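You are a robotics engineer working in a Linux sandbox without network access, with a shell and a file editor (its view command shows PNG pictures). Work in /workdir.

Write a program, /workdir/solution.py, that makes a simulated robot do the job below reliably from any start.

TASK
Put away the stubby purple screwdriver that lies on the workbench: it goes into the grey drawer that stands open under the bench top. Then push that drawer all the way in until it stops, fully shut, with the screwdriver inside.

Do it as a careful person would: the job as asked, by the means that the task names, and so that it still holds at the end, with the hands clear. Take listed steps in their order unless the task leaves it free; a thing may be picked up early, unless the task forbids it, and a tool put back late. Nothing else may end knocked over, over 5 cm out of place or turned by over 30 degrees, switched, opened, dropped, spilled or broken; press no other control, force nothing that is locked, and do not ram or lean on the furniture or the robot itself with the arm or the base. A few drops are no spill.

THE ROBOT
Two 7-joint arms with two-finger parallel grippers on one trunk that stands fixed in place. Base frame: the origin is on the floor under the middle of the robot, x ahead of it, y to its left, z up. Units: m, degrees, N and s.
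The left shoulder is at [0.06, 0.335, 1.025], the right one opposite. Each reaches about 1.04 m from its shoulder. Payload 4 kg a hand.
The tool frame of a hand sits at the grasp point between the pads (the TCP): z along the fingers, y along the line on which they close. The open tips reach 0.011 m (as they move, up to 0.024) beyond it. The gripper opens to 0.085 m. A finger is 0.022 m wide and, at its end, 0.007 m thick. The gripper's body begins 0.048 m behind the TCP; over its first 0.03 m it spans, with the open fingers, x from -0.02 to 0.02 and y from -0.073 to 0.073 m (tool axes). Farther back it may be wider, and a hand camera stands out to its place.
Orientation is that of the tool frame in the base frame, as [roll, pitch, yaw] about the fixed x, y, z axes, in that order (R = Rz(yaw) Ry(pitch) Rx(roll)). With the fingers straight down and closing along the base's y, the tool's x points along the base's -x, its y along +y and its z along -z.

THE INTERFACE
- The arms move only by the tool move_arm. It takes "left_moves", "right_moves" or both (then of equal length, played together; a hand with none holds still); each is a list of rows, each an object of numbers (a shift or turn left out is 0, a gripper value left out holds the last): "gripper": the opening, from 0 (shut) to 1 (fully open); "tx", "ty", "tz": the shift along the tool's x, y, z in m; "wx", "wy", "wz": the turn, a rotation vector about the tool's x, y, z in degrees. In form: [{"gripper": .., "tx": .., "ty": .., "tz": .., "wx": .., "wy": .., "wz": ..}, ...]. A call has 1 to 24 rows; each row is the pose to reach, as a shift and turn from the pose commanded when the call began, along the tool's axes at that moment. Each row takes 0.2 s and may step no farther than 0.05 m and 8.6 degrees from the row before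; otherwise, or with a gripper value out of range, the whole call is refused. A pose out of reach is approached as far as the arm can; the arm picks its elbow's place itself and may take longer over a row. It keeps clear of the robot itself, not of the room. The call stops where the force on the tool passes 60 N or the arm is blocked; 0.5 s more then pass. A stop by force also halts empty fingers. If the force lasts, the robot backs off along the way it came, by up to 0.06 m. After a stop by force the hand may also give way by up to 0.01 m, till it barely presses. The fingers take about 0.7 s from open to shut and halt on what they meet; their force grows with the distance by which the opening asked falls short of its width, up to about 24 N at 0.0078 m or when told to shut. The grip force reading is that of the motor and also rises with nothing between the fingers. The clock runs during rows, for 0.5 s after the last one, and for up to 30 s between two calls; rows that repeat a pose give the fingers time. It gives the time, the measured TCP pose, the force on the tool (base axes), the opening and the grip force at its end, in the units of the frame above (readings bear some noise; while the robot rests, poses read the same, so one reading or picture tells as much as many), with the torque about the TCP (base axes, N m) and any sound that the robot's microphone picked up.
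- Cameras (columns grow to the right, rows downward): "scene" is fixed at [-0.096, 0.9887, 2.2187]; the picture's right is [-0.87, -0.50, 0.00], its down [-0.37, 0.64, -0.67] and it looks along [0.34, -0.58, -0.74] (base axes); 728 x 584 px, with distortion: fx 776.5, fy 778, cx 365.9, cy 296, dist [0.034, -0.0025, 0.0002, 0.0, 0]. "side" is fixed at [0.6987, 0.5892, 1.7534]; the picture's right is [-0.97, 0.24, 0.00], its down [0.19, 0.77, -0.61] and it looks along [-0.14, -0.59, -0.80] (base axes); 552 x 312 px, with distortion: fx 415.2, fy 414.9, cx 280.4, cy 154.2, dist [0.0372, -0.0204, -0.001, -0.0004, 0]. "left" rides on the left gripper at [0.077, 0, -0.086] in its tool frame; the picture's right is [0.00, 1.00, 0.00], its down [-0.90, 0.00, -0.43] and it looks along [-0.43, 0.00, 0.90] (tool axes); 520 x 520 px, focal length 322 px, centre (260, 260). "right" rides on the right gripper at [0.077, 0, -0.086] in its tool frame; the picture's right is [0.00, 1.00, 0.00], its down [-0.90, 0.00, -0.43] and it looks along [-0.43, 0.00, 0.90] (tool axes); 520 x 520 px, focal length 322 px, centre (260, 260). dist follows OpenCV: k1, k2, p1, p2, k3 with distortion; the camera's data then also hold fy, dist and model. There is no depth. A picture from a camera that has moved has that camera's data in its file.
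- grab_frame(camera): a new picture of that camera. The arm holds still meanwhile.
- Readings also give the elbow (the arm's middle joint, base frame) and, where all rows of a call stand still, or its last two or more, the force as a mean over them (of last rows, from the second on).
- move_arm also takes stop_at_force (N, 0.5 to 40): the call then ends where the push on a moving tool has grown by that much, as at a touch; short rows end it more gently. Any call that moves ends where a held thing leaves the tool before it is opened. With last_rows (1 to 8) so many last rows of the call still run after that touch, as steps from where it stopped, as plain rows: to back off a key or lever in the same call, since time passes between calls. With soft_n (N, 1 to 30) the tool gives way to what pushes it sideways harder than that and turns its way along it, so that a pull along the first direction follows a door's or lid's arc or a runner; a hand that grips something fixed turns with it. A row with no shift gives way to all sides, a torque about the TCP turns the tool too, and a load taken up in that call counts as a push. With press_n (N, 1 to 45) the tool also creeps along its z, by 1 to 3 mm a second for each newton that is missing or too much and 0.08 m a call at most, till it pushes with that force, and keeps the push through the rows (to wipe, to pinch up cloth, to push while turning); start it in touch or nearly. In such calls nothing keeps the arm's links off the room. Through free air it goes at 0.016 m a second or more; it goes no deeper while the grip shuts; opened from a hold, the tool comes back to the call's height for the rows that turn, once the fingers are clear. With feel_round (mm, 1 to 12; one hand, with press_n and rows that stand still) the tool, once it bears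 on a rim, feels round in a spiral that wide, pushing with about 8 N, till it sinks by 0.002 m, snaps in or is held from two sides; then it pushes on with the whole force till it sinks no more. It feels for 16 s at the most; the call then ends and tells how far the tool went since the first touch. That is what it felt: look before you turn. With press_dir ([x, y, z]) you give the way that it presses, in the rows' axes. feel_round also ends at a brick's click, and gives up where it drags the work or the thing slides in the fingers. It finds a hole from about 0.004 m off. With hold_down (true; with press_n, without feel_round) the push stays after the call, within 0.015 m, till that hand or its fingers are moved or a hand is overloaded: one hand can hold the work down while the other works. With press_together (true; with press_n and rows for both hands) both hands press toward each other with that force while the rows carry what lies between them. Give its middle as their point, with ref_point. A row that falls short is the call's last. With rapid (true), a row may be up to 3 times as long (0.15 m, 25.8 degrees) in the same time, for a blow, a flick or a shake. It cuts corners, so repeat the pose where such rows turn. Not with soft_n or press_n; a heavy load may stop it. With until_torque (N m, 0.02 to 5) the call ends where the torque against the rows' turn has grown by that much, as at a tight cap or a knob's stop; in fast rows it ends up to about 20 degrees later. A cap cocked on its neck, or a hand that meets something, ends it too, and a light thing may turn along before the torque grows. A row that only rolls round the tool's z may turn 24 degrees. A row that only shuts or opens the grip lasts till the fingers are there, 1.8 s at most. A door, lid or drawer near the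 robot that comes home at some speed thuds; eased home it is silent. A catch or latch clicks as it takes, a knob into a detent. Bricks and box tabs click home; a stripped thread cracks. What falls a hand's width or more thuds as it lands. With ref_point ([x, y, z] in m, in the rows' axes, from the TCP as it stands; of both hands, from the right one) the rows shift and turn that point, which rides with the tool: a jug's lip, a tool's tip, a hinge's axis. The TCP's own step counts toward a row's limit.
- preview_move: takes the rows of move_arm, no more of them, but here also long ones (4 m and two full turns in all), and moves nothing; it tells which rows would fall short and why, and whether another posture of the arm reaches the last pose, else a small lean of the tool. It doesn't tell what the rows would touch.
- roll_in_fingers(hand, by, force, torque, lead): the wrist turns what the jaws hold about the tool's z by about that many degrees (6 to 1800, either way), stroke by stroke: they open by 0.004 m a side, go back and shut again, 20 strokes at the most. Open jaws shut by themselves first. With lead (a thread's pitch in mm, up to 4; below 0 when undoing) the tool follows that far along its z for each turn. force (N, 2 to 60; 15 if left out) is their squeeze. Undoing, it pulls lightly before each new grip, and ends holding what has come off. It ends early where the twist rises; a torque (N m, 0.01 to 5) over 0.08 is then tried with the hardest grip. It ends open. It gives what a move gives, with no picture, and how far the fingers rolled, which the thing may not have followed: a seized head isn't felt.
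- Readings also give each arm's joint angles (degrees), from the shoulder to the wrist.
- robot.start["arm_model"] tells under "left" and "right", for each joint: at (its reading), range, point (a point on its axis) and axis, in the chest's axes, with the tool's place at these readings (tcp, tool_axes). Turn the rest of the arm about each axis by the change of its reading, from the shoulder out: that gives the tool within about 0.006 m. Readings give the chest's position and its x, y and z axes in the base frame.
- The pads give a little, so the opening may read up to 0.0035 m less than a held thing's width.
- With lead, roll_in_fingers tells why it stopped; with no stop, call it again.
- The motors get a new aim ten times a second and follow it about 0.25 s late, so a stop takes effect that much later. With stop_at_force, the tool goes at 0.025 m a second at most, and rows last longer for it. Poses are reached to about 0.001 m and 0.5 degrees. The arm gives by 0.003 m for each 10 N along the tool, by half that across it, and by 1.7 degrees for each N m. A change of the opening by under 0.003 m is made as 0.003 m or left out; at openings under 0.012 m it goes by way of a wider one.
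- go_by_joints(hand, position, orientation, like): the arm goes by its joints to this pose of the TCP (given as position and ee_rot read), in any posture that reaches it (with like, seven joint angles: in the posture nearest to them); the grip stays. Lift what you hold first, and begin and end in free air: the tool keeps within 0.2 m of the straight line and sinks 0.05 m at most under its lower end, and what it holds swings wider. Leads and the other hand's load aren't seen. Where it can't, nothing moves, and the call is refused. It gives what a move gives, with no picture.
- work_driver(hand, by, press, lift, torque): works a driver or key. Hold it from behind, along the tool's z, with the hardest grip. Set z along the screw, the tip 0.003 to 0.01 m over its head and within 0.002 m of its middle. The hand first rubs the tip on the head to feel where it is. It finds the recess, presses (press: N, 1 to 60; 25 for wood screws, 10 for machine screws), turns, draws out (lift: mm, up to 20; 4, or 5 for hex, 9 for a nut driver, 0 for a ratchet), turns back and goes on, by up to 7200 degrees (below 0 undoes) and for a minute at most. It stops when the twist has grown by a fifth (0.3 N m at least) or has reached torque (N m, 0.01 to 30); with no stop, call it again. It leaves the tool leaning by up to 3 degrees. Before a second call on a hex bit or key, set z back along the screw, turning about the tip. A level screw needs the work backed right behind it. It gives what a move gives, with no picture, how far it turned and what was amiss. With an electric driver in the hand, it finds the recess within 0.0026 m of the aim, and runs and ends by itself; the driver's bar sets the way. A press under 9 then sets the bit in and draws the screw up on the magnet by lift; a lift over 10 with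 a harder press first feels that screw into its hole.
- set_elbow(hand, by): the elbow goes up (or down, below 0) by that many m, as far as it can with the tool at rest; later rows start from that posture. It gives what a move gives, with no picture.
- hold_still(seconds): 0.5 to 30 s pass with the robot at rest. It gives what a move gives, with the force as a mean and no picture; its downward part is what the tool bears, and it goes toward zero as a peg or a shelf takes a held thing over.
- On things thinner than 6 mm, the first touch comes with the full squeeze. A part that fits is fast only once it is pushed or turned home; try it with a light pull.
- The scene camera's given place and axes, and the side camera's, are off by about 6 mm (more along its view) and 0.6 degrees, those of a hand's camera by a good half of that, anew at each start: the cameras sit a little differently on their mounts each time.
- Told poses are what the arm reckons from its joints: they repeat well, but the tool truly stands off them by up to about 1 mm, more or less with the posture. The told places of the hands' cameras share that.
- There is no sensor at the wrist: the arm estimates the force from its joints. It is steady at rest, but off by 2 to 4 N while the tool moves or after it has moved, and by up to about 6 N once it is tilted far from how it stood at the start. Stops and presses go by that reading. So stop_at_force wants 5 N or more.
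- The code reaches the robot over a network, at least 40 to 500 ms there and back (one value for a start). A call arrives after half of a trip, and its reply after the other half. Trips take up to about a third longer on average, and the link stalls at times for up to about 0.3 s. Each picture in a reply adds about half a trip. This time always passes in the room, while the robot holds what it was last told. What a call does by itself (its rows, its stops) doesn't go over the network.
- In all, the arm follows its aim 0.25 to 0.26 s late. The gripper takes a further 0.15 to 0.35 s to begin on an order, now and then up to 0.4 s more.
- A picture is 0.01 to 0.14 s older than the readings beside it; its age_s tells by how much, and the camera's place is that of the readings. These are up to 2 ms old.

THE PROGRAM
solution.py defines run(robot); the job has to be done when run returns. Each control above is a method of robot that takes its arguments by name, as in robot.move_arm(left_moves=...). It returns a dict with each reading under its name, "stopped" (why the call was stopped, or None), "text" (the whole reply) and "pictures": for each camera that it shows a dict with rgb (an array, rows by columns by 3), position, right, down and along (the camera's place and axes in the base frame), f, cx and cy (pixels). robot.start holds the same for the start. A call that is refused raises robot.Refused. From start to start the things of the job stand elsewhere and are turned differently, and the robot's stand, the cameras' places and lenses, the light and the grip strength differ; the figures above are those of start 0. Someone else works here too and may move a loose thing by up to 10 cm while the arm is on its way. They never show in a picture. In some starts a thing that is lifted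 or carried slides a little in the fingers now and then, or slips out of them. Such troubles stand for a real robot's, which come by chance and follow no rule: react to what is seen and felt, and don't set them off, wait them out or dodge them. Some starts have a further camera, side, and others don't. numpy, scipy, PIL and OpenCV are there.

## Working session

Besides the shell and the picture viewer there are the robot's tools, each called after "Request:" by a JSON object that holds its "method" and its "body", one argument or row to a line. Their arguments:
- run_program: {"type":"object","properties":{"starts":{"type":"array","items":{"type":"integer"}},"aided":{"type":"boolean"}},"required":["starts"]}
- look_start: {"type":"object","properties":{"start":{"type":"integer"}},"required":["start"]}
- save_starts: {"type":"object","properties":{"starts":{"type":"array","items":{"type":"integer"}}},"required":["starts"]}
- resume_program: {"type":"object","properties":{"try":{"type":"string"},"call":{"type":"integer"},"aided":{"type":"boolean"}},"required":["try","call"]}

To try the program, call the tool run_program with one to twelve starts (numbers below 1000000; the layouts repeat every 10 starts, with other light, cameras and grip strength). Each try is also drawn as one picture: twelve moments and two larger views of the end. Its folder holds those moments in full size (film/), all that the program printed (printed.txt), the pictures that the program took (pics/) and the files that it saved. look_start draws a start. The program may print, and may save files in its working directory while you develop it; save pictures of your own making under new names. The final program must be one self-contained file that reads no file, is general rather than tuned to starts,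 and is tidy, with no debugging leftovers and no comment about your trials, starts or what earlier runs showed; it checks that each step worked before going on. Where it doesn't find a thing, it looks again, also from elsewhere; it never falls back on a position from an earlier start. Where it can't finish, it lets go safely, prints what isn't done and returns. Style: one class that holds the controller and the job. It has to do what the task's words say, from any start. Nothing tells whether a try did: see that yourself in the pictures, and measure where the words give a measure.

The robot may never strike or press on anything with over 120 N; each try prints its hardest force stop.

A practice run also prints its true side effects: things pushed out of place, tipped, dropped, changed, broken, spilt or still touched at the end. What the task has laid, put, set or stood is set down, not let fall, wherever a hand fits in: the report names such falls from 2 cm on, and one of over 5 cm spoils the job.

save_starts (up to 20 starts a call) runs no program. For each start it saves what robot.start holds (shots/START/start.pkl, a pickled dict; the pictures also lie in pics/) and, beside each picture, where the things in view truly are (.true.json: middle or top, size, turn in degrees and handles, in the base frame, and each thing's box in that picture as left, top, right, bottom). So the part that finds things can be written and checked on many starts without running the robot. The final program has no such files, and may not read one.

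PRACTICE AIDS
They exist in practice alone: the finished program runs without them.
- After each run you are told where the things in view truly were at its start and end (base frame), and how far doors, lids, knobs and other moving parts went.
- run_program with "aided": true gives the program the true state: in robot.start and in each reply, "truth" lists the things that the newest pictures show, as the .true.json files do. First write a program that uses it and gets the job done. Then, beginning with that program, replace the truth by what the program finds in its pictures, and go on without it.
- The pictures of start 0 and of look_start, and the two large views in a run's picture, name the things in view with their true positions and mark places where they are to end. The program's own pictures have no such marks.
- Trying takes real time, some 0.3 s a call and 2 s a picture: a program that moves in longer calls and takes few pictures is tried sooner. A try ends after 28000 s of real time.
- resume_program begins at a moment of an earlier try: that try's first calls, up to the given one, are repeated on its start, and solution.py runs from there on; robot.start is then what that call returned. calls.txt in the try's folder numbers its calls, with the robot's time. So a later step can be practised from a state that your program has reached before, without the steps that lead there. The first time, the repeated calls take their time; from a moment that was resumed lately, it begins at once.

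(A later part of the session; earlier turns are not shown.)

```bash
cd /workdir && ls && wc -l parts/* && cat parts/a_head.py parts/b_vision.py
```

```text
__pycache__
build.sh
dev
parts
pics
runs
shots
solution.py
start0
  197 parts/a_head.py
  241 parts/b_vision.py
  211 parts/c_plan.py
  146 parts/d_motion.py
  209 parts/e_job.py
 1004 total
"""Put the stubby purple screwdriver into the open workbench drawer and push the drawer shut."""
import itertools

import cv2
import numpy as np
from scipy.spatial.transform import Rotation, Slerp


class StowScrewdriver:
    """Controller and job.

    Lengths are in m, angles in degrees.  A pose is (position, rotation matrix) of a TCP in the
    base frame.  The bench frame has its origin on the upper front edge of the bench top, over
    the middle of the drawer; its axes point into the bench, to the left and up.
    """

    HANDS = ("left", "right")
    UP = np.array([0.0, 0.0, 1.0])

    # Shape of the furniture, in the bench frame.
    USUAL_BENCH_HEIGHT = 0.86       # only seeds the search; the height is fitted and then felt
    TOP_THICKNESS = 0.038
    FRONT_HALF_WIDTH = 0.244
    FRONT_THICKNESS = 0.018
    FRONT_Z = (-0.165, -0.045)
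    TRAY_HALF_WIDTH = 0.237
    TRAY_FLOOR = -0.153
    TRAY_RIM = -0.073
    SHUT_DEPTH = 0.058              # the shut front lies this far behind the bench edge

    # Shape of the robot's frame (base frame), of its gripper and of the screwdriver's handle.
    BEAM = ((-0.11, -0.48, 0.66), (0.155, 0.48, 0.745))
    MAST = ((-0.10, -0.04, 0.745), (0.0, 0.04, 1.6))
    HANDLE_RADIUS = 0.011
    HANDLE_LENGTH = 0.050
    FULL_OPENING = 0.085
    CAMERA_PLACE = np.array([0.077, 0.0, -0.086])       # in the tool frame
    SIGHT_LINE = np.array([-0.26, 0.0, 0.966])          # the middle of what the fingers leave in view

    # How the job is done.
    TIP_GAP = 0.002                 # finger tips over the surface while they hold the handle
    HOVER = 0.035                   # height of the last look over the grasp
    LIFT = 0.035                    # carrying height over the bench
    MOST_SKEW = 20                  # after a more skewed grasp the handle is let go and taken anew
    RELEASE_OPENING = 0.042
    PUSH_Z = -0.130                 # where the fingers meet the drawer's front, in the bench frame
    PUSH_RUN_UP = 0.035

    class Trouble(Exception):
        """A step did not work."""

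    def __init__(self, robot):
        self.robot = robot
        self.state = dict(robot.start)
        self.arms = {hand: self.read_arm_model(hand) for hand in self.HANDS}
        self.hand_shapes = {}
        self.bench = None           # x, y, height, yaw, and how far the drawer's front stands out

    # ------------------------------------------------------------------ geometry

    @staticmethod
    def turn(axes, angles):
        return Rotation.from_euler(axes, angles, degrees=True).as_matrix()

    @staticmethod
    def wrap(angle, period=360.0):
        return (angle + period / 2) % period - period / 2

    @classmethod
    def aim(cls, azimuth, tilt, roll):
        """Tool rotation with the fingers leaning from straight down toward an azimuth.

        With roll 0 the hand camera is on the trailing side, with roll 180 on the leading side.
        """
        return cls.turn("ZYZ", np.stack(np.broadcast_arrays(azimuth, 180.0 - tilt, roll), -1))

    @staticmethod
    def corners(low, high):
        return np.array(list(itertools.product(*zip(low, high))))

    @staticmethod
    def edges(corners):
        return [(corners[i], corners[j]) for i in range(8) for j in range(i) if i ^ j in (1, 2, 4)]

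    @staticmethod
    def dotted(start, end, spacing):
        count = int(np.linalg.norm(np.subtract(end, start)) / spacing) + 2
        return np.linspace(start, end, count)

    def from_bench(self, points, bench=None):
        bench = self.bench if bench is None else bench
        return np.asarray(points) @ self.turn("z", bench[3]).T + bench[:3]

    def to_bench(self, points, bench=None):
        bench = self.bench if bench is None else bench
        return (np.asarray(points) - bench[:3]) @ self.turn("z", bench[3])

    # ------------------------------------------------------------------ the robot's shape

    def pose(self, hand):
        return np.array(self.state[hand + "_position"]), self.turn("xyz", self.state[hand + "_ee_rot"])

    def joints(self, hand):
        return np.array(self.state[hand + "_joint angles"])

    def opening(self, hand):
        return self.state[hand + "_grip_width"]

    def force(self, hand):
        return np.array(self.state[hand + "_contact_force"])

    def read_arm_model(self, hand):
        """Reduce the told model to a shoulder, three link lengths and the joints' senses."""
        model = self.robot.start["arm_model"][hand]
        points = np.array(model["point"])
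        frame, senses = np.eye(3), []
        for index, (axis, angle) in enumerate(zip(model["axis"], model["at"])):
            local = 1 if index % 2 else 2
            senses.append(np.sign(frame[:, local] @ axis))
            frame = frame @ self.turn("xyz"[local], senses[-1] * angle)
        chain = np.array([points[1], points[3], points[5], model["tcp"]])
        return {
            "shoulder": np.r_[points[0, :2], points[1, 2]] + self.robot.start["chest position"],
            "links": np.linalg.norm(np.diff(chain, axis=0), axis=1),
            "senses": np.array(senses),
            "range": np.array(model["range"]),
            "flange": np.round(frame.T @ self.pose(hand)[1]),
        }

    def forward(self, hand, joints):
        """Elbow, wrist, TCP and tool rotation for rows of joint angles."""
        arm = self.arms[hand]
        angles = np.atleast_2d(joints) * arm["senses"]
        upper = self.turn("ZYZ", angles[:, :3])
        lower = upper @ self.turn("y", angles[:, 3:4])
        tool = lower @ self.turn("ZYZ", angles[:, 4:]) @ arm["flange"]
        elbow = arm["shoulder"] + arm["links"][0] * upper[:, :, 2]
        wrist = elbow + arm["links"][1] * lower[:, :, 2]
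        return elbow, wrist, wrist + arm["links"][2] * tool[:, :, 2], tool

    def inverse(self, hand, positions, rotations, swivel=0.0):
        """Joint angles with the elbow swung by swivel from straight up, and the room to their ends."""
        def unit(v):
            return v / np.maximum(np.linalg.norm(v, axis=-1, keepdims=True), 1e-9)

        def zyz(m):
            return np.stack([np.arctan2(m[..., 1, 2], m[..., 0, 2]), np.arccos(np.clip(m[..., 2, 2], -1, 1)),
                             np.arctan2(m[..., 2, 1], -m[..., 2, 0])], -1)

        arm = self.arms[hand]
        upper_length, lower_length, hand_length = arm["links"]
        wrist = positions - hand_length * rotations[..., 2] - arm["shoulder"]
        span = np.linalg.norm(wrist, axis=-1, keepdims=True)
        held = np.clip(span, 0.15, upper_length + lower_length - 1e-4)
        line = unit(wrist)
        rise = unit(self.UP - line * line[..., 2:])
        swivel = np.radians(swivel)
        rise = np.cos(swivel) * rise + np.sin(swivel) * np.cross(line, rise)
        along = (upper_length ** 2 - lower_length ** 2 + held ** 2) / (2 * held)
        elbow = line * along + rise * np.sqrt(upper_length ** 2 - along ** 2)
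        first, second = unit(elbow), unit(line * held - elbow)
        hinge = unit(np.cross(first, second))
        upper = np.stack([np.cross(hinge, first), hinge, first], -1)
        lower = np.stack([np.cross(hinge, second), hinge, second], -1)
        bend = np.arccos(np.clip(np.sum(first * second, -1, keepdims=True), -1, 1))
        shoulder = zyz(upper)
        leans_back = np.abs(shoulder[..., 2:]) > np.pi / 2
        shoulder = np.where(leans_back, shoulder * [1, -1, 1] + [np.pi, 0, np.pi], shoulder)
        angles = np.concatenate([shoulder, bend, zyz(np.swapaxes(lower, -1, -2) @ rotations @ arm["flange"].T)], -1)
        joints = self.wrap(np.degrees(angles)) * arm["senses"]
        room = np.minimum(joints - arm["range"][:, 0], arm["range"][:, 1] - joints)
        room[..., 3] = np.minimum(room[..., 3], joints[..., 3] - 12.0)      # not quite stretched
        room[..., 5] = np.minimum(room[..., 5], joints[..., 5] - 8.0)       # wrist not quite straight
        return joints, np.where(held[..., 0] == span[..., 0], room.min(-1), -90.0)

    @staticmethod
    def tip_reach(opening):
        """How far the finger tips reach beyond the TCP; they swing on a parallel linkage."""
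        return np.sqrt(0.0575 ** 2 - (opening / 2 - 0.0057) ** 2) - 0.033

    def hand_parts(self, opening):
        """Convex pieces of a hand, each as its corner points in the tool frame."""
        half, tip = opening / 2, self.tip_reach(opening)
        knuckle = 0.063 + 0.12 * opening
        parts = [self.corners((-0.057, -0.018, -0.127), (-0.030, 0.018, -0.085)),       # block on the back
                 self.corners((-0.020, -0.040, -0.100), (0.020, 0.040, -0.060)),        # palm
                 self.corners((-0.036, -0.036, -0.145), (0.036, 0.036, -0.092)),        # body
                 self.corners((0.064, -0.015, -0.120), (0.102, 0.015, -0.080)),         # hand camera
                 self.corners((0.036, -0.046, -0.172), (0.075, 0.046, -0.140))]         # wrist module
        outline = [(0.011, half, half + 0.007, tip), (0.011, half, half + 0.013, tip - 0.036),
                   (0.020, half, half + 0.032, tip - 0.050), (0.020, 0.008, knuckle, -0.058),
                   (0.020, 0.008, knuckle, -0.092)]
        for side, pair in itertools.product((-1, 1), zip(outline, outline[1:])):
            parts.append(np.array([(sign * x, side * y, z) for x, inner, outer, z in pair
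                                   for y in (inner, outer) for sign in (-1, 1)]))
        return parts

    # ------------------------------------------------------------------ pictures

    def view(self, name, picture):
        """A picture with its colour measures and the mask of what the robot itself hides."""
        view = dict(picture, name=name, position=np.array(picture["position"], float),
                    axes=np.array([picture["right"], picture["down"], picture["along"]], float),
                    focal=np.array([picture["f"], picture.get("fy", picture["f"])]),
                    centre=np.array([picture["cx"], picture["cy"]]) - 0.5,
                    dist=np.array(picture.get("dist", np.zeros(5)), float))
        logs = np.log(cv2.GaussianBlur(picture["rgb"].astype(np.float32), (0, 0), 0.8) + 8.0)
        view["logs"] = logs
        view["hidden"] = self.robot_mask(view)
        warmth = logs[..., 0] - logs[..., 2]
        plain = ~view["hidden"] & (logs[..., 1] > 4.2) & (warmth > -0.3) & (warmth < 0.8)
        wood = np.clip(np.percentile(warmth[plain], 65), 0.25, 0.6) if plain.any() else 0.4
        view["grey"] = np.clip((wood - 0.05 - warmth) / 0.28, 0, 1).astype(np.float32)
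        view["grey"][warmth < wood - 0.85] = 0
        return view

    def look(self, camera):
        return self.view(camera, self.robot.grab_frame(camera=camera)["pictures"][camera])

    @staticmethod
    def project(view, points):
        """Pixels and depths of points of the base frame."""
        local = (np.asarray(points) - view["position"]) @ view["axes"].T
        depth = local[..., 2]
        flat = local[..., :2] / np.maximum(depth, 1e-3)[..., None]
        r2 = np.minimum(np.sum(flat ** 2, -1, keepdims=True), 2.0)
        return flat * (1 + view["dist"][0] * r2 + view["dist"][1] * r2 ** 2) * view["focal"] + view["centre"], depth

    @staticmethod
    def rays(view, pixels):
        bent = (np.asarray(pixels, float) - view["centre"]) / view["focal"]
        flat = bent
        for _ in range(3):
            r2 = np.sum(flat ** 2, -1, keepdims=True)
            flat = bent / (1 + view["dist"][0] * r2 + view["dist"][1] * r2 ** 2)
        return np.concatenate([flat, np.ones_like(flat[..., :1])], -1) @ view["axes"]

    def on_plane(self, view, pixels, height):
        rays = self.rays(view, pixels)
        return view["position"] + rays * (height - view["position"][2]) / np.minimum(rays[..., 2:], -1e-3)

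    @staticmethod
    def sample(image, pixels, outside=0.0):
        grid = np.clip(pixels, -1e4, 1e4).astype(np.float32).reshape(-1, pixels.shape[-2], 2)
        values = cv2.remap(image.astype(np.float32), grid, None, cv2.INTER_LINEAR, borderValue=outside)
        return values.reshape(pixels.shape[:-1])

    def robot_mask(self, view):
        pieces = [self.corners(*self.BEAM), self.corners(*self.MAST),
                  self.corners((-0.10, -0.10, 0.00), (0.10, 0.10, 0.70)),       # pedestal
                  self.corners((-0.22, -0.22, 0.00), (0.22, 0.22, 0.08))]       # foot
        cube = self.corners((-0.05,) * 3, (0.05,) * 3)
        for hand in self.HANDS:
            position, rotation = self.pose(hand)
            shoulder = self.arms[hand]["shoulder"]
            chain = [shoulder - 0.28 * self.UP, shoulder, np.array(self.state[hand + "_elbow"]),
                     position - self.arms[hand]["links"][2] * rotation[:, 2], position - 0.19 * rotation[:, 2]]
            parts = self.hand_parts(self.opening(hand))
            if hand == view["name"]:
                chain, parts = chain[:2], parts[1:2] + parts[5:]
            pieces += [np.vstack([a + cube, b + cube]) for a, b in zip(chain, chain[1:])]
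            pieces += [part @ rotation.T + position for part in parts]
        mask = np.zeros(view["rgb"].shape[:2], np.uint8)
        for piece in pieces:
            pixels, depth = self.project(view, piece)
            if np.sum(depth > 0.01) >= 3:
                outline = np.clip(pixels[depth > 0.01], -5e3, 5e3).astype(np.int32)
                cv2.fillConvexPoly(mask, cv2.convexHull(outline), 1)
        return cv2.dilate(mask, np.ones((13, 13), np.uint8)) > 0

    # ------------------------------------------------------------------ finding the drawer

    def search_drawer(self, views):
        """Coarse search of a plan view for a grey oblong that juts out from a wooden edge."""
        cell, count = 0.01, 241
        axis = (np.arange(count) - count // 2) * cell
        plan = np.stack(np.meshgrid(axis, axis), -1)

        def evidence(height):
            points = np.dstack([plan, np.full((count, count), height)])
            total, seen = np.zeros((count, count)), np.zeros((count, count))
            for view in views:
                pixels, depth = self.project(view, points)
                clear = (self.sample(view["hidden"], pixels, 1.0) < 0.5) & (depth > 0.05)
                total += clear * (2 * self.sample(view["grey"], pixels) - 1)
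                seen += clear
            return (total / (seen + 0.5)).astype(np.float32)

        def oblong(table, deep, wide):
            """Mean over an oblong, given in the bench frame, for every place of that frame."""
            index = np.arange(count)
            x0, x1, y0, y1 = (np.clip(index + round(v / cell), 0, count) for v in (*deep, *wide))
            total = table[np.ix_(y1, x1)] - table[np.ix_(y0, x1)] - table[np.ix_(y1, x0)] + table[np.ix_(y0, x0)]
            return total * cell ** 2 / (deep[1] - deep[0]) / (wide[1] - wide[0])

        height = self.USUAL_BENCH_HEIGHT
        maps = evidence(height + self.TRAY_RIM), evidence(height)
        half = self.FRONT_HALF_WIDTH
        best = (-np.inf, None)
        for yaw in np.arange(-110.0, 111.0, 2.5):
            spots = plan @ self.turn("z", yaw)[:2, :2].T
            rim, top = (cv2.integral(self.sample(m, spots / cell + count // 2)) for m in maps)
            edge = oblong(top, (-0.08, -0.01), (-0.2, 0.2)) - oblong(top, (0.0, 0.12), (-0.32, 0.32))
            for out in (0.15, 0.18, 0.21, 0.24, 0.27, 0.30):
                sides = oblong(rim, (-out, 0.0), (half + 0.02, half + 0.1)) + \
                    oblong(rim, (-out, 0.0), (-half - 0.1, -half - 0.02))
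                score = edge + 2 * oblong(rim, (-out, 0.0), (-half, half)) - 0.5 * sides - \
                    oblong(rim, (-out - 0.1, -out - 0.02), (-half, half)) + out
                score[(plan[..., 0] < out + 0.1) | (spots[..., 0] < 0.0)] = -np.inf
                where = np.unravel_index(np.argmax(score), score.shape)
                if score[where] > best[0]:
                    best = (score[where], np.r_[spots[where], height, yaw, out])
        return best

    def furniture_boxes(self, out):
        """Drawer front, tray and bench top as solid boxes in the bench frame."""
        back = -out + self.FRONT_THICKNESS
        return [((-out, -self.FRONT_HALF_WIDTH, self.FRONT_Z[0]), (back, self.FRONT_HALF_WIDTH, self.FRONT_Z[1])),
                ((back, -self.TRAY_HALF_WIDTH, self.TRAY_FLOOR - 0.005),
                 (back + 0.59, self.TRAY_HALF_WIDTH, self.TRAY_RIM)),
                ((0.0, -0.33, -self.TOP_THICKNESS), (0.7, 0.33, 0.0))]

    def cast(self, view, pixels, bench):
        """For each pixel, whether the model shows the drawer there, and the depth of the model."""
        eye = self.to_bench(view["position"], bench)
        rays = self.rays(view, pixels) @ self.turn("z", bench[3]) + 1e-12
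        depths = []
        for box in self.furniture_boxes(bench[4]):
            steps = (np.array(box)[:, None] - eye) / rays
            enter, leave = steps.min(0).max(-1), steps.max(0).min(-1)
            depths.append(np.where((enter < leave) & (enter > 0), enter, np.inf))
        return np.minimum(depths[0], depths[1]) < depths[2], np.min(depths, 0)

    def outline_points(self, bench):
        """Points along the model's edges, and the direction of the edge at each."""
        edges = [edge for box in self.furniture_boxes(bench[4]) for edge in self.edges(self.corners(*box))]
        shares = (np.arange(24) + 0.5)[:, None] / 24
        points = np.concatenate([a + (b - a) * shares for a, b in edges])
        ways = np.repeat([(b - a) / np.linalg.norm(b - a) for a, b in edges], len(shares), 0)
        weights = np.repeat([np.linalg.norm(b - a) / len(shares) for a, b in edges], len(shares))
        return self.from_bench(points, bench), ways @ self.turn("z", bench[3]).T, weights

    def match_outline(self, view, bench, reach):
        """Pair the model's outline with the nearest step from warm to grey across it."""
        points, ways, weights = self.outline_points(bench)
        pixels, depth = self.project(view, points)
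        tangent = self.project(view, points + 0.002 * ways)[0] - pixels
        tangent /= np.maximum(np.linalg.norm(tangent, axis=1, keepdims=True), 1e-9)
        normal = tangent[:, ::-1] * [1, -1]
        ahead, behind = (self.cast(view, pixels + side * 0.3 * normal, bench)[0] for side in (1, -1))
        normal[behind] *= -1
        keep = (ahead != behind) & (depth > 0.05) & (self.cast(view, pixels, bench)[1] > depth - 0.004)
        keep &= self.to_bench(points, bench)[:, 0] < 0.01
        scale = view["focal"][0] / np.maximum(depth, 0.05)
        offsets = np.linspace(-1, 1, 41) * (reach * scale[:, None] + 2.0)
        strip = pixels[:, None] + offsets[..., None] * normal[:, None]
        keep &= self.sample(view["hidden"], strip, 1.0).max(1) < 0.5
        slope = sum(side * self.sample(view["grey"], strip + (side * 2.0 * normal + shift * tangent)[:, None])
                    for side in (1, -1) for shift in (-3, 0, 3)) / 3
        found = keep & (slope.max(1) > 0.35)
        pull = np.maximum(slope - 0.75 * slope.max(1, keepdims=True), 0) + 1e-9
        target = pixels + (np.sum(pull * offsets, 1) / pull.sum(1))[:, None] * normal
        return {"index": np.flatnonzero(found), "target": target[found], "normal": normal[found] / scale[found, None],
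                "weight": weights[found] * np.clip(0.5 / depth[found], 0, 1) ** 4, "expected": weights[keep].sum(),
                "length": weights[found]}

    def fit_drawer(self, views, bench):
        """Fit the model's outline to the pictures; also give the share and length of it that match."""
        def misfit(guess):
            points = self.outline_points(guess)[0]
            return np.concatenate([np.sum((self.project(view, points[m["index"]])[0] - m["target"]) * m["normal"], 1)
                                   for view, m in zip(views, matches)])

        bench, steps = np.array(bench, float), np.diag([1e-3, 1e-3, 1e-3, 0.2, 1e-3])
        for reach in (0.03, 0.03, 0.02, 0.02, 0.012, 0.012, 0.008):
            matches = [self.match_outline(view, bench, reach) for view in views]
            errors = misfit(bench)
            if len(errors) < 12:
                return bench, 0.0, 0.0
            slopes = np.stack([misfit(bench + step) - errors for step in steps], 1)
            weights = np.concatenate([m["weight"] for m in matches]) / (1 + (2 * errors / reach) ** 2)
            normal = slopes.T @ (slopes * weights[:, None]) + np.diag([1, 1, 5, 1, 1]) * 2e-9
            bench -= steps @ np.linalg.solve(normal, slopes.T @ (weights * errors))
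        length = np.concatenate([m["length"] for m in matches])[np.abs(misfit(bench)) < 0.008].sum()
        return bench, length / sum(m["expected"] for m in matches), length

    # ------------------------------------------------------------------ finding the screwdriver

    @staticmethod
    def purple_patches(view):
        """Filled outlines of the purple patches, as arrays of pixels."""
        red, blue = (view["logs"][..., channel] - view["logs"][..., 1] for channel in (0, 2))
        hue = (red > 0.15 * blue) & (red < 1.1 * blue + 0.1) & (view["logs"][..., 2] > 3.5)
        core = hue & (blue > 0.27) & (red < 0.85 * blue) & (view["logs"][..., 2] > 3.9)
        mask = cv2.morphologyEx((hue & (blue > 0.17)).astype(np.uint8), cv2.MORPH_CLOSE, np.ones((5, 5), np.uint8))
        count, labels = cv2.connectedComponents(mask)
        sizes, cores = np.bincount(labels.ravel(), minlength=count), np.bincount(labels[core], minlength=count)
        patches = []
        for label in np.flatnonzero((cores >= 6) & (cores > 0.2 * sizes)):
            if label:
                filled = np.zeros_like(mask)
                cv2.fillConvexPoly(filled, cv2.convexHull(cv2.findNonZero((labels == label).astype(np.uint8))), 1)
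                patches.append(cv2.findNonZero(filled)[:, 0].astype(float))
        return patches

    def sightings(self, view):
        """Purple things of the handle's size that lie on the bench or in the drawer."""
        found = []
        for pixels in self.purple_patches(view):
            middle = pixels.mean(0)
            for place, level in (("bench", 0.0), ("drawer", self.TRAY_FLOOR)):
                height = self.bench[2] + level + self.HANDLE_RADIUS
                deep, wide, _ = self.to_bench(self.on_plane(view, middle, height))
                if place == "bench" and -0.004 < deep < 0.5 and abs(wide) < 0.8:
                    break
                if place == "drawer" and -self.bench[4] < deep < 0.35 and abs(wide) < self.TRAY_HALF_WIDTH:
                    break
            else:
                continue
            points = self.on_plane(view, pixels, height)
            ray = self.rays(view, middle)
            ray /= np.linalg.norm(ray)
            steps = self.on_plane(view, middle + np.eye(2), height) - self.on_plane(view, middle, height)
            area = len(pixels) * np.linalg.norm(np.cross(*steps)) * abs(ray[2])
            size = area / (2 * self.HANDLE_RADIUS * self.HANDLE_LENGTH)
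            if not 0.15 < size < 1.9:
                continue
            # A slanted view smears the handle's thickness along the line of sight.
            spread = np.cov(points[:, :2].T) - np.outer(ray[:2], ray[:2]) * (self.HANDLE_RADIUS / ray[2]) ** 2 / 4
            lengths, axes = np.linalg.eigh(spread)
            border = np.any((pixels < 2) | (pixels > np.array(view["rgb"].shape[1::-1]) - 3))
            found.append({"place": place, "position": points.mean(0), "size": size,
                          "yaw": np.degrees(np.arctan2(axes[1, 1], axes[0, 1])),
                          "length": np.sqrt(12 * max(lengths[1], 0.0)),
                          "distance": np.linalg.norm(points.mean(0) - view["position"]),
                          "cut": bool(border or self.sample(view["hidden"], pixels[None]).mean() > 0.15)})
        return found
```

```bash
cd /workdir && cat parts/c_plan.py parts/d_motion.py
```

```text
    # ------------------------------------------------------------------ clearance

    def hand_points(self, opening):
        """Points on the surface of the hand and wrist, in the tool frame."""
        opening = round(opening, 3)
        if opening not in self.hand_shapes:
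            points = [self.dotted(a, b, 0.012) for part in self.hand_parts(opening) for a, b in self.edges(part)]
            ring = np.radians(np.arange(0, 360, 30))
            for z, radius in ((-0.16, 0.042), (-0.20, 0.045), (-0.24, 0.048), (-0.28, 0.065), (-0.32, 0.065)):
                points.append(np.stack([radius * np.cos(ring), radius * np.sin(ring), np.full_like(ring, z)], 1))
            self.hand_shapes[opening] = np.unique(np.round(np.vstack(points), 4), axis=0)
        return self.hand_shapes[opening]

    def bench_boxes(self):
        """The bench top, and the frame and neighbouring handles under it."""
        return [((0.0, -2.0, -self.TOP_THICKNESS), (0.8, 2.0, 0.0)),
                ((0.045, self.FRONT_HALF_WIDTH + 0.005, -0.9), (0.8, 2.0, 0.0)),
                ((0.045, -2.0, -0.9), (0.8, -self.FRONT_HALF_WIDTH - 0.005, 0.0)),
                ((0.0, -2.0, -0.12), (0.8, -0.4, 0.0))]

    def drawer_boxes(self, out):
        """The drawer's front, handle and side walls."""
        wall = self.TRAY_HALF_WIDTH
        return [self.furniture_boxes(out)[0], ((-out - 0.05, -0.072, -0.11), (-out, 0.072, -0.094)),
                ((-out, wall - 0.006, self.TRAY_FLOOR), (0.1, wall + 0.008, self.TRAY_RIM)),
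                ((-out, -wall - 0.008, self.TRAY_FLOOR), (0.1, -wall + 0.006, self.TRAY_RIM))]

    def room_boxes(self, out=None):
        """All that a passing hand keeps away from, with the space that things on the bench take up."""
        return self.bench_boxes() + self.drawer_boxes(self.bench[4] if out is None else out) + [
            ((0.33, -2.0, 0.0), (0.8, 2.0, 0.05)), ((0.48, -2.0, 0.0), (0.8, 2.0, 0.3))]

    @staticmethod
    def distance(points, boxes):
        points = np.reshape(points, (-1, 3))
        return min(np.linalg.norm(points - np.clip(points, low, high), axis=1).min() for low, high in boxes)

    @staticmethod
    def carried(points, positions, rotations):
        """Tool points in the base frame, for each of several poses."""
        return np.einsum("nij,kj->nki", np.reshape(rotations, (-1, 3, 3)), points) + np.reshape(positions, (-1, 1, 3))

    def arm_clearance(self, hand, joints, out=None):
        """Least gap from the forearm to the room, and from forearm and hand to the robot's frame."""
        elbow, wrist, tcp, tool = self.forward(hand, joints)
        forearm = np.linspace(elbow, wrist, 6)
        frame = [self.BEAM, self.MAST]
        frame += [(arm["shoulder"] - (0.05, 0.05, 0.3), arm["shoulder"] + 0.05) for arm in self.arms.values()]
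        return min(self.distance(self.to_bench(forearm), self.room_boxes(out)) - 0.055,
                   self.distance(forearm[2:], frame) - 0.055,
                   self.distance(self.carried(self.hand_points(0.05)[::3], tcp, tool), frame))

    def path_room(self, hand, positions, rotations):
        """Joint angles along paths (poses run along the last but one axis) and each path's least room."""
        joints, room = self.inverse(hand, positions, rotations)
        jumps = np.abs(np.diff(joints, axis=-2)).max((-1, -2))
        return joints, np.where(jumps < 60.0, room.min(-1), -90.0)

    # ------------------------------------------------------------------ planning

    def grasp_position(self, middle, azimuth, tilt):
        """TCP position at which the pads hold the handle's middle, their tips just off what it lies on."""
        sin, cos = np.sin(np.radians(tilt)), np.cos(np.radians(tilt))
        tip, half_width = self.tip_reach(0.02), 0.011
        cover = self.HANDLE_RADIUS - self.TIP_GAP
        behind = cover * sin / cos
        ahead = min(cover * cos / max(sin, 1e-6), 2 * half_width / cos - behind)
        offset = tip * sin - half_width * cos + (ahead - behind) / 2
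        return middle + self.turn("z", azimuth) @ [-offset, 0.0, tip * cos + half_width * sin - cover]

    def approach_path(self, seen, grasp):
        """Looking pose, hovering pose and grasping pose."""
        rotation = self.aim(seen["yaw"] + grasp["turn"], grasp["tilt"], grasp["roll"])
        position = self.grasp_position(seen["position"], seen["yaw"] + grasp["turn"], grasp["tilt"])
        hover = position + self.HOVER * self.UP
        return np.array([hover - 0.11 * rotation[:, 2], hover, position]), np.array([rotation] * 3)

    def grasp_options(self, seen, hand_in_use):
        """Ways to take the handle, best first.

        A far handle is reached by leaning the fingers along it.  If it lies across that direction
        they come down askew, and turn it into line as they close.
        """
        options = []
        for hand, end, skew, tilt, roll in itertools.product(
                self.HANDS, (0, 180), (0, 10, -10, 20, -20, 30, -30, 40, -40, 50, -50, 60, -60),
                (0, 10, 20, 30, 40, 50, 60), (0, 180)):
            if tilt > 0 and (roll == 180 or tilt <= 20) or tilt == skew == roll == 0:
                options.append({"hand": hand, "turn": end + skew, "skew": abs(skew), "tilt": tilt, "roll": roll,
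                                "opening": min(0.046 + 0.00065 * abs(skew), self.FULL_OPENING)})
        for hand in self.HANDS:
            own = [grasp for grasp in options if grasp["hand"] == hand]
            paths = [self.approach_path(seen, grasp) for grasp in own]
            rooms = self.path_room(hand, np.array([p[0] for p in paths]), np.array([p[1] for p in paths]))[1]
            for grasp, room in zip(own, rooms):
                grasp["room"] = room
                grasp["cost"] = (grasp["tilt"] / 20) ** 2 + (grasp["skew"] / 10) ** 2 + \
                    max(0.0, 20 - room) / 4 + 3.0 * (hand_in_use not in (None, hand))
        return sorted((grasp for grasp in options if grasp["room"] > 5), key=lambda grasp: grasp["cost"])

    def plan_grasp(self, seen, hand_in_use=None, shunned=()):
        """The best grasp, counting the way from it into the drawer."""
        best_cost, best = np.inf, None
        for grasp in self.grasp_options(seen, hand_in_use)[:40]:
            if grasp["cost"] >= best_cost:
                break
            positions, rotations = self.approach_path(seen, grasp)
            joints = self.inverse(grasp["hand"], positions, rotations)[0]
            if any(hand == grasp["hand"] and np.allclose(rotation, rotations[0], atol=0.08) for hand, rotation in shunned) \
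                    or self.arm_clearance(grasp["hand"], joints) < 0.02:
                continue
            carries = self.plan_carry(grasp, positions[-1], rotations[-1])
            cost = grasp["cost"] + (carries[0][0] if carries else 50.0)
            if cost < best_cost:
                best_cost, best = cost, grasp
        if best is None:
            raise self.Trouble("the screwdriver lies out of reach")
        return best

    def carry_path(self, start, rotation, grasp, spin, deep, wide):
        """Low over the bench to its edge, out over the drawer and down to the drawer's floor."""
        lifted = start + self.LIFT * self.UP
        azimuth = self.azimuth(rotation, grasp["roll"]) + spin
        middle = self.from_bench((deep, wide, self.TRAY_FLOOR + self.HANDLE_RADIUS))
        end = self.grasp_position(middle, azimuth, grasp["tilt"])
        over = np.r_[end[:2], lifted[2]]
        edge = over + self.turn("z", self.bench[3]) @ [0.06 - deep, 0.0, 0.0]
        positions = np.vstack([np.linspace(lifted, edge, 8), np.linspace(edge, over, 4)[1:],
                               np.linspace(over, end, 6)[1:]])
        spins = spin * np.minimum(np.arange(len(positions)) / 7, 1)
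        return positions, self.turn("z", spins[:, None]) @ rotation

    @staticmethod
    def azimuth(rotation, roll):
        """The azimuth that aim() was given for this rotation."""
        side = rotation[:, 1] * np.cos(np.radians(roll))
        return np.degrees(np.arctan2(-side[0], side[1]))

    def plan_carry(self, grasp, start, rotation, count=1):
        """The best few paths from a grasp into the drawer, each with its cost."""
        hand, out = grasp["hand"], self.bench[4]
        middle = (self.FRONT_THICKNESS - out) / 2
        across = self.bench[3] + 90.0 - self.azimuth(rotation, grasp["roll"])
        spins = [spin for spin in self.wrap(across, 15.0) + np.arange(-195, 196, 15)]
        choices = list(itertools.product(spins, (middle - 0.02, middle, middle + 0.02), (-0.12, -0.06, 0.0, 0.06, 0.12)))
        paths = [self.carry_path(start, rotation, grasp, *choice) for choice in choices]
        joints, rooms = self.path_room(hand, np.array([p[0] for p in paths]), np.array([p[1] for p in paths]))
        points = self.hand_points(self.RELEASE_OPENING)
        boxes = self.bench_boxes() + self.drawer_boxes(out)
        ranked = []
        for (spin, _, wide), (positions, rotations), angles, room in zip(choices, paths, joints, rooms):
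            if room > 5:
                # The way down is straight, so the boxes reach down as far as the hand has to pass them.
                body = self.to_bench(self.carried(points, positions[-1], rotations[-1]))
                gap = self.distance(body, [((low[0], low[1], -1.0), high) for low, high in boxes])
                cost = max(0.0, 0.04 - gap) * 300 + max(0.0, 25 - room) / 5 + abs(spin) / 90 + abs(wide) * 8
                if gap > 0.018:
                    ranked.append((cost, len(ranked), positions, rotations, angles))
        clear = ((cost, positions, rotations) for cost, _, positions, rotations, angles in sorted(ranked)
                 if self.arm_clearance(hand, angles) > 0.02)
        return list(itertools.islice(clear, count))

    def push_path(self, push, out):
        """From above the drawer down in front of it, then along its travel and a little beyond.

        The fingers lean further over on the way, to get in under the bench top.
        """
        start = -out - self.PUSH_RUN_UP
        deeps = np.r_[[start] * 3, np.linspace(start, self.SHUT_DEPTH + 0.012, 10)]
        heights = self.PUSH_Z + np.r_[0.21, 0.14, 0.07, np.zeros(10)]
        tilts = np.interp(deeps, (start, 0.0), (push["first_tilt"], push["last_tilt"]))
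        rotations = self.aim(self.bench[3] + push["slant"], tilts, push["roll"])
        tips = self.from_bench(np.stack([deeps, np.full_like(deeps, push["wide"]), heights], 1))
        return tips - self.tip_reach(0.0) * rotations[:, :, 2], rotations

    def push_clearance(self, positions, rotations, out):
        """Least gap from the hand to the bench, and from all but the finger tips to the moving drawer."""
        points = self.hand_points(0.0)
        tips = points[:, 2] > -0.02
        body = self.to_bench(self.carried(points, positions, rotations))
        to_drawer = min(self.distance(part[~tips], self.drawer_boxes(min(out, -part[tips, 0].max()))) for part in body)
        return self.distance(body, self.bench_boxes()), to_drawer

    def plan_push(self, out, hand_in_use):
        """Ways to push the drawer's front, beside its handle, with shut fingers; best first."""
        keys = ("wide", "slant", "first_tilt", "last_tilt", "roll")
        pushes = [dict(zip(keys, values)) for values in itertools.product(
            (-0.15, 0.15), (-30, -15, 0, 15, 30), (20, 30, 45, 60, 75), (70, 85), (-90, -60, -30, 0, 30, 60, 90))
            if values[2] <= values[3]]
        paths = [self.push_path(push, out) for push in pushes]
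        options = []
        for hand in self.HANDS:
            joints, rooms = self.path_room(hand, np.array([p[0] for p in paths]), np.array([p[1] for p in paths]))
            for push, path, angles, room in zip(pushes, paths, joints, rooms):
                if room > 6:
                    cost = max(0.0, 30 - room) / 4 + (push["slant"] / 20) ** 2 + (75 - push["first_tilt"]) / 20 + \
                        np.abs(np.diff(angles, axis=0)).max() / 12 + 1.0 * (hand != hand_in_use)
                    options.append((cost, len(options), hand, path, angles, push))
        ranked = []
        for cost, index, hand, path, angles, push in sorted(options):
            if len(ranked) >= 40:
                break
            arm = self.arm_clearance(hand, angles, -self.SHUT_DEPTH)
            if arm > 0.025:
                to_bench, to_drawer = self.push_clearance(*path, out)
                if to_bench > 0.015 and to_drawer > 0.006:
                    cost += max(0.0, 0.035 - to_bench) * 250 + max(0.0, 0.016 - to_drawer) * 150 + \
                        max(0.0, 0.07 - arm) * 60
                    ranked.append((cost, index, hand, path, dict(push, gaps=(to_bench, to_drawer, arm))))
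        return [option[2:] for option in sorted(ranked)]

    # ------------------------------------------------------------------ moving

    def command(self, control, **arguments):
        reply = getattr(self.robot, control)(**arguments)
        self.state.update(reply)
        return reply

    def rows(self, hand, positions, rotations):
        """Rows of move_arm that lead from where the hand is through these poses."""
        position, rotation = self.pose(hand)
        rows, last = [], np.zeros(3)
        for target, attitude in zip(positions, rotations):
            turn = Rotation.from_matrix(rotation.T @ attitude).as_rotvec(degrees=True)
            long_way = turn * (1 - 360.0 / max(np.linalg.norm(turn), 1e-9))
            last = min(turn, long_way, key=lambda v: np.linalg.norm(v - last)) if last.any() else turn
            values = np.r_[rotation.T @ (target - position), last]
            rows.append(dict(zip(("tx", "ty", "tz", "wx", "wy", "wz"), values.tolist())))
        return rows

    def in_reach(self, hand, positions, rotations):
        reply = self.robot.preview_move(**{hand + "_moves": self.rows(hand, positions, rotations)})
        return "fall short" not in reply["text"]

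    def is_at(self, hand, position, rotation, within=0.006):
        here, attitude = self.pose(hand)
        return np.linalg.norm(here - position) < within and np.allclose(attitude, rotation, atol=0.05)

    def follow(self, hand, positions, rotations, speed, **options):
        """Move smoothly through poses; gives the reason if the robot stopped on the way."""
        here, attitude = self.pose(hand)
        positions = np.vstack([here, positions])
        attitudes = Rotation.from_matrix(np.vstack([[attitude], np.reshape(rotations, (-1, 3, 3))]))
        turns = np.degrees((attitudes[:-1].inv() * attitudes[1:]).magnitude())
        spans = np.maximum(np.linalg.norm(np.diff(positions, axis=0), axis=1) / speed, turns / 22.0) + 1e-4
        times = np.r_[0.0, np.cumsum(spans)]
        calls = int(times[-1] / 4.6) + 1
        count = max(int(np.ceil(times[-1] / calls / 0.2)), 2)
        shares = np.arange(1, count + 1) / count
        shares -= 0.5 * np.sin(2 * np.pi * shares) / (2 * np.pi)
        for call in range(calls):
            moments = np.minimum((call + shares) / calls, 1.0) * times[-1]
            places = np.stack([np.interp(moments, times, column) for column in positions.T], 1)
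            turned = Slerp(times, attitudes)(moments).as_matrix()
            reply = self.command("move_arm", **{hand + "_moves": self.rows(hand, places, turned)}, **options)
            if reply["stopped"]:
                return reply["stopped"]
            if not self.is_at(hand, places[-1], turned[-1], 0.02):
                return "the arm fell short"
        return None

    def move(self, hand, positions, rotations, speed=0.12):
        """Move through free air."""
        reason = self.follow(hand, positions, rotations, speed)
        if reason:
            raise self.Trouble(f"the {hand} hand was stopped: {reason}")

    def shift(self, hand, by, speed=0.12):
        position, rotation = self.pose(hand)
        self.move(hand, position + by, rotation, speed)

    def touch_down(self, hand, lowest):
        """Lower the hand slowly, to the given TCP height at most; true if it met something."""
        position, rotation = self.pose(hand)
        return bool(self.follow(hand, np.r_[position[:2], lowest], rotation, 0.008, stop_at_force=6.0))

    def grip(self, hand, opening):
        self.command("move_arm", **{hand + "_moves": [{"gripper": min(opening / self.FULL_OPENING, 1.0)}]})

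    def lowest_point(self, hand):
        return self.carried(self.hand_points(self.opening(hand)), *self.pose(hand))[0, :, 2].min()

    def rise_clear(self, hand):
        """Take the hand up until it is well over the bench top and the drawer."""
        rise = self.bench[2] + 0.075 - self.lowest_point(hand)
        if rise > 0.015:
            position, rotation = self.pose(hand)
            inward = (self.arms[hand]["shoulder"] - position) * [1, 1, 0]
            above_bench = self.lowest_point(hand) > self.bench[2] - 0.02
            for share in (0.0, 0.04, 0.08) if above_bench else (0.0,):
                target = position + rise * self.UP + share * inward
                if self.inverse(hand, target, rotation)[1] > 0:
                    break
            self.follow(hand, target, rotation, 0.12)

    def swing_clearance(self, hand, start, end):
        """Least gap to the room while all joints turn evenly from one posture to another."""
        joints = np.linspace(start, end, 14)[1:]
        _, _, positions, rotations = self.forward(hand, joints)
        body = self.to_bench(self.carried(self.hand_points(self.opening(hand))[::2], positions, rotations))
        return min(self.distance(body, self.room_boxes()), self.arm_clearance(hand, joints))

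    def travel(self, hand, position, rotation):
        """Bring the empty hand to a pose in free air, with the elbow up; true if it got there."""
        self.rise_clear(hand)
        start, goal = self.joints(hand), self.inverse(hand, position, rotation)[0]
        stations = [(position, rotation, goal)]
        if self.swing_clearance(hand, start, goal) < 0.03:
            raised = (start + goal) / 2
            raised[1:6] = 5.0, 0.0, 85.0, 0.0, 90.0
            _, _, positions, rotations = self.forward(hand, raised)
            stations.insert(0, (positions[0], rotations[0], raised))
        for place, attitude, joints in stations:
            try:
                self.command("go_by_joints", hand=hand, position=place.tolist(), like=joints.tolist(),
                             orientation=Rotation.from_matrix(attitude).as_euler("xyz", degrees=True).tolist())
            except self.robot.Refused as refusal:
                print("refused", refusal)
                return False
        return self.is_at(hand, position, rotation, 0.015)

    def park(self, hand):
        """Put a hand up at the robot's side, out of the other one's way."""
        if hand in self.parked:
            return
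        side = 1.0 if hand == "left" else -1.0
        for azimuth in (35.0, 20.0, 50.0):
            position = self.arms[hand]["shoulder"] + self.turn("z", side * azimuth) @ [0.3, 0.0, 0.14]
            rotations = self.aim(side * azimuth, 0.0, np.arange(-150.0, 151.0, 15.0) + 180.0)
            joints = self.inverse(hand, position, rotations)[0]
            if self.travel(hand, position, rotations[np.argmin(np.abs(joints[:, 6] - self.joints(hand)[6]))]):
                self.parked.add(hand)
                return

    def use(self, hand):
        """Make room for the hand that works next."""
        self.park(self.HANDS[hand == "left"])
        self.parked.discard(hand)
        self.hand = hand

    def look_at(self, hand, target, distance):
        """A picture of a point from above it by the hand's camera, or None if no pose gives one."""
        offset = target - self.arms[hand]["shoulder"]
        azimuth = np.degrees(np.arctan2(offset[1], offset[0]))
        grid = np.array(list(itertools.product((0, 20, -20, 40, -40), (10, 25, 40, 55), (180, 150, 210, 120, 240))))
        rotations = self.aim(azimuth + grid[:, 0], grid[:, 1], grid[:, 2])
        sight = rotations @ self.SIGHT_LINE
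        positions = target - distance * sight - rotations @ self.CAMERA_PLACE
        joints, room = self.inverse(hand, positions, rotations)
        cost = 12 * (1 + sight[:, 2]) + np.maximum(0, 20 - room) / 10 + np.abs(joints - self.joints(hand)).max(1) / 200
        usable = [index for index in np.argsort(cost) if room[index] > 5 and
                  self.swing_clearance(hand, joints[index], joints[index]) > 0.05]
        for index in usable[:3]:
            if self.travel(hand, positions[index], rotations[index]):
                return self.look(hand)
        return None
```

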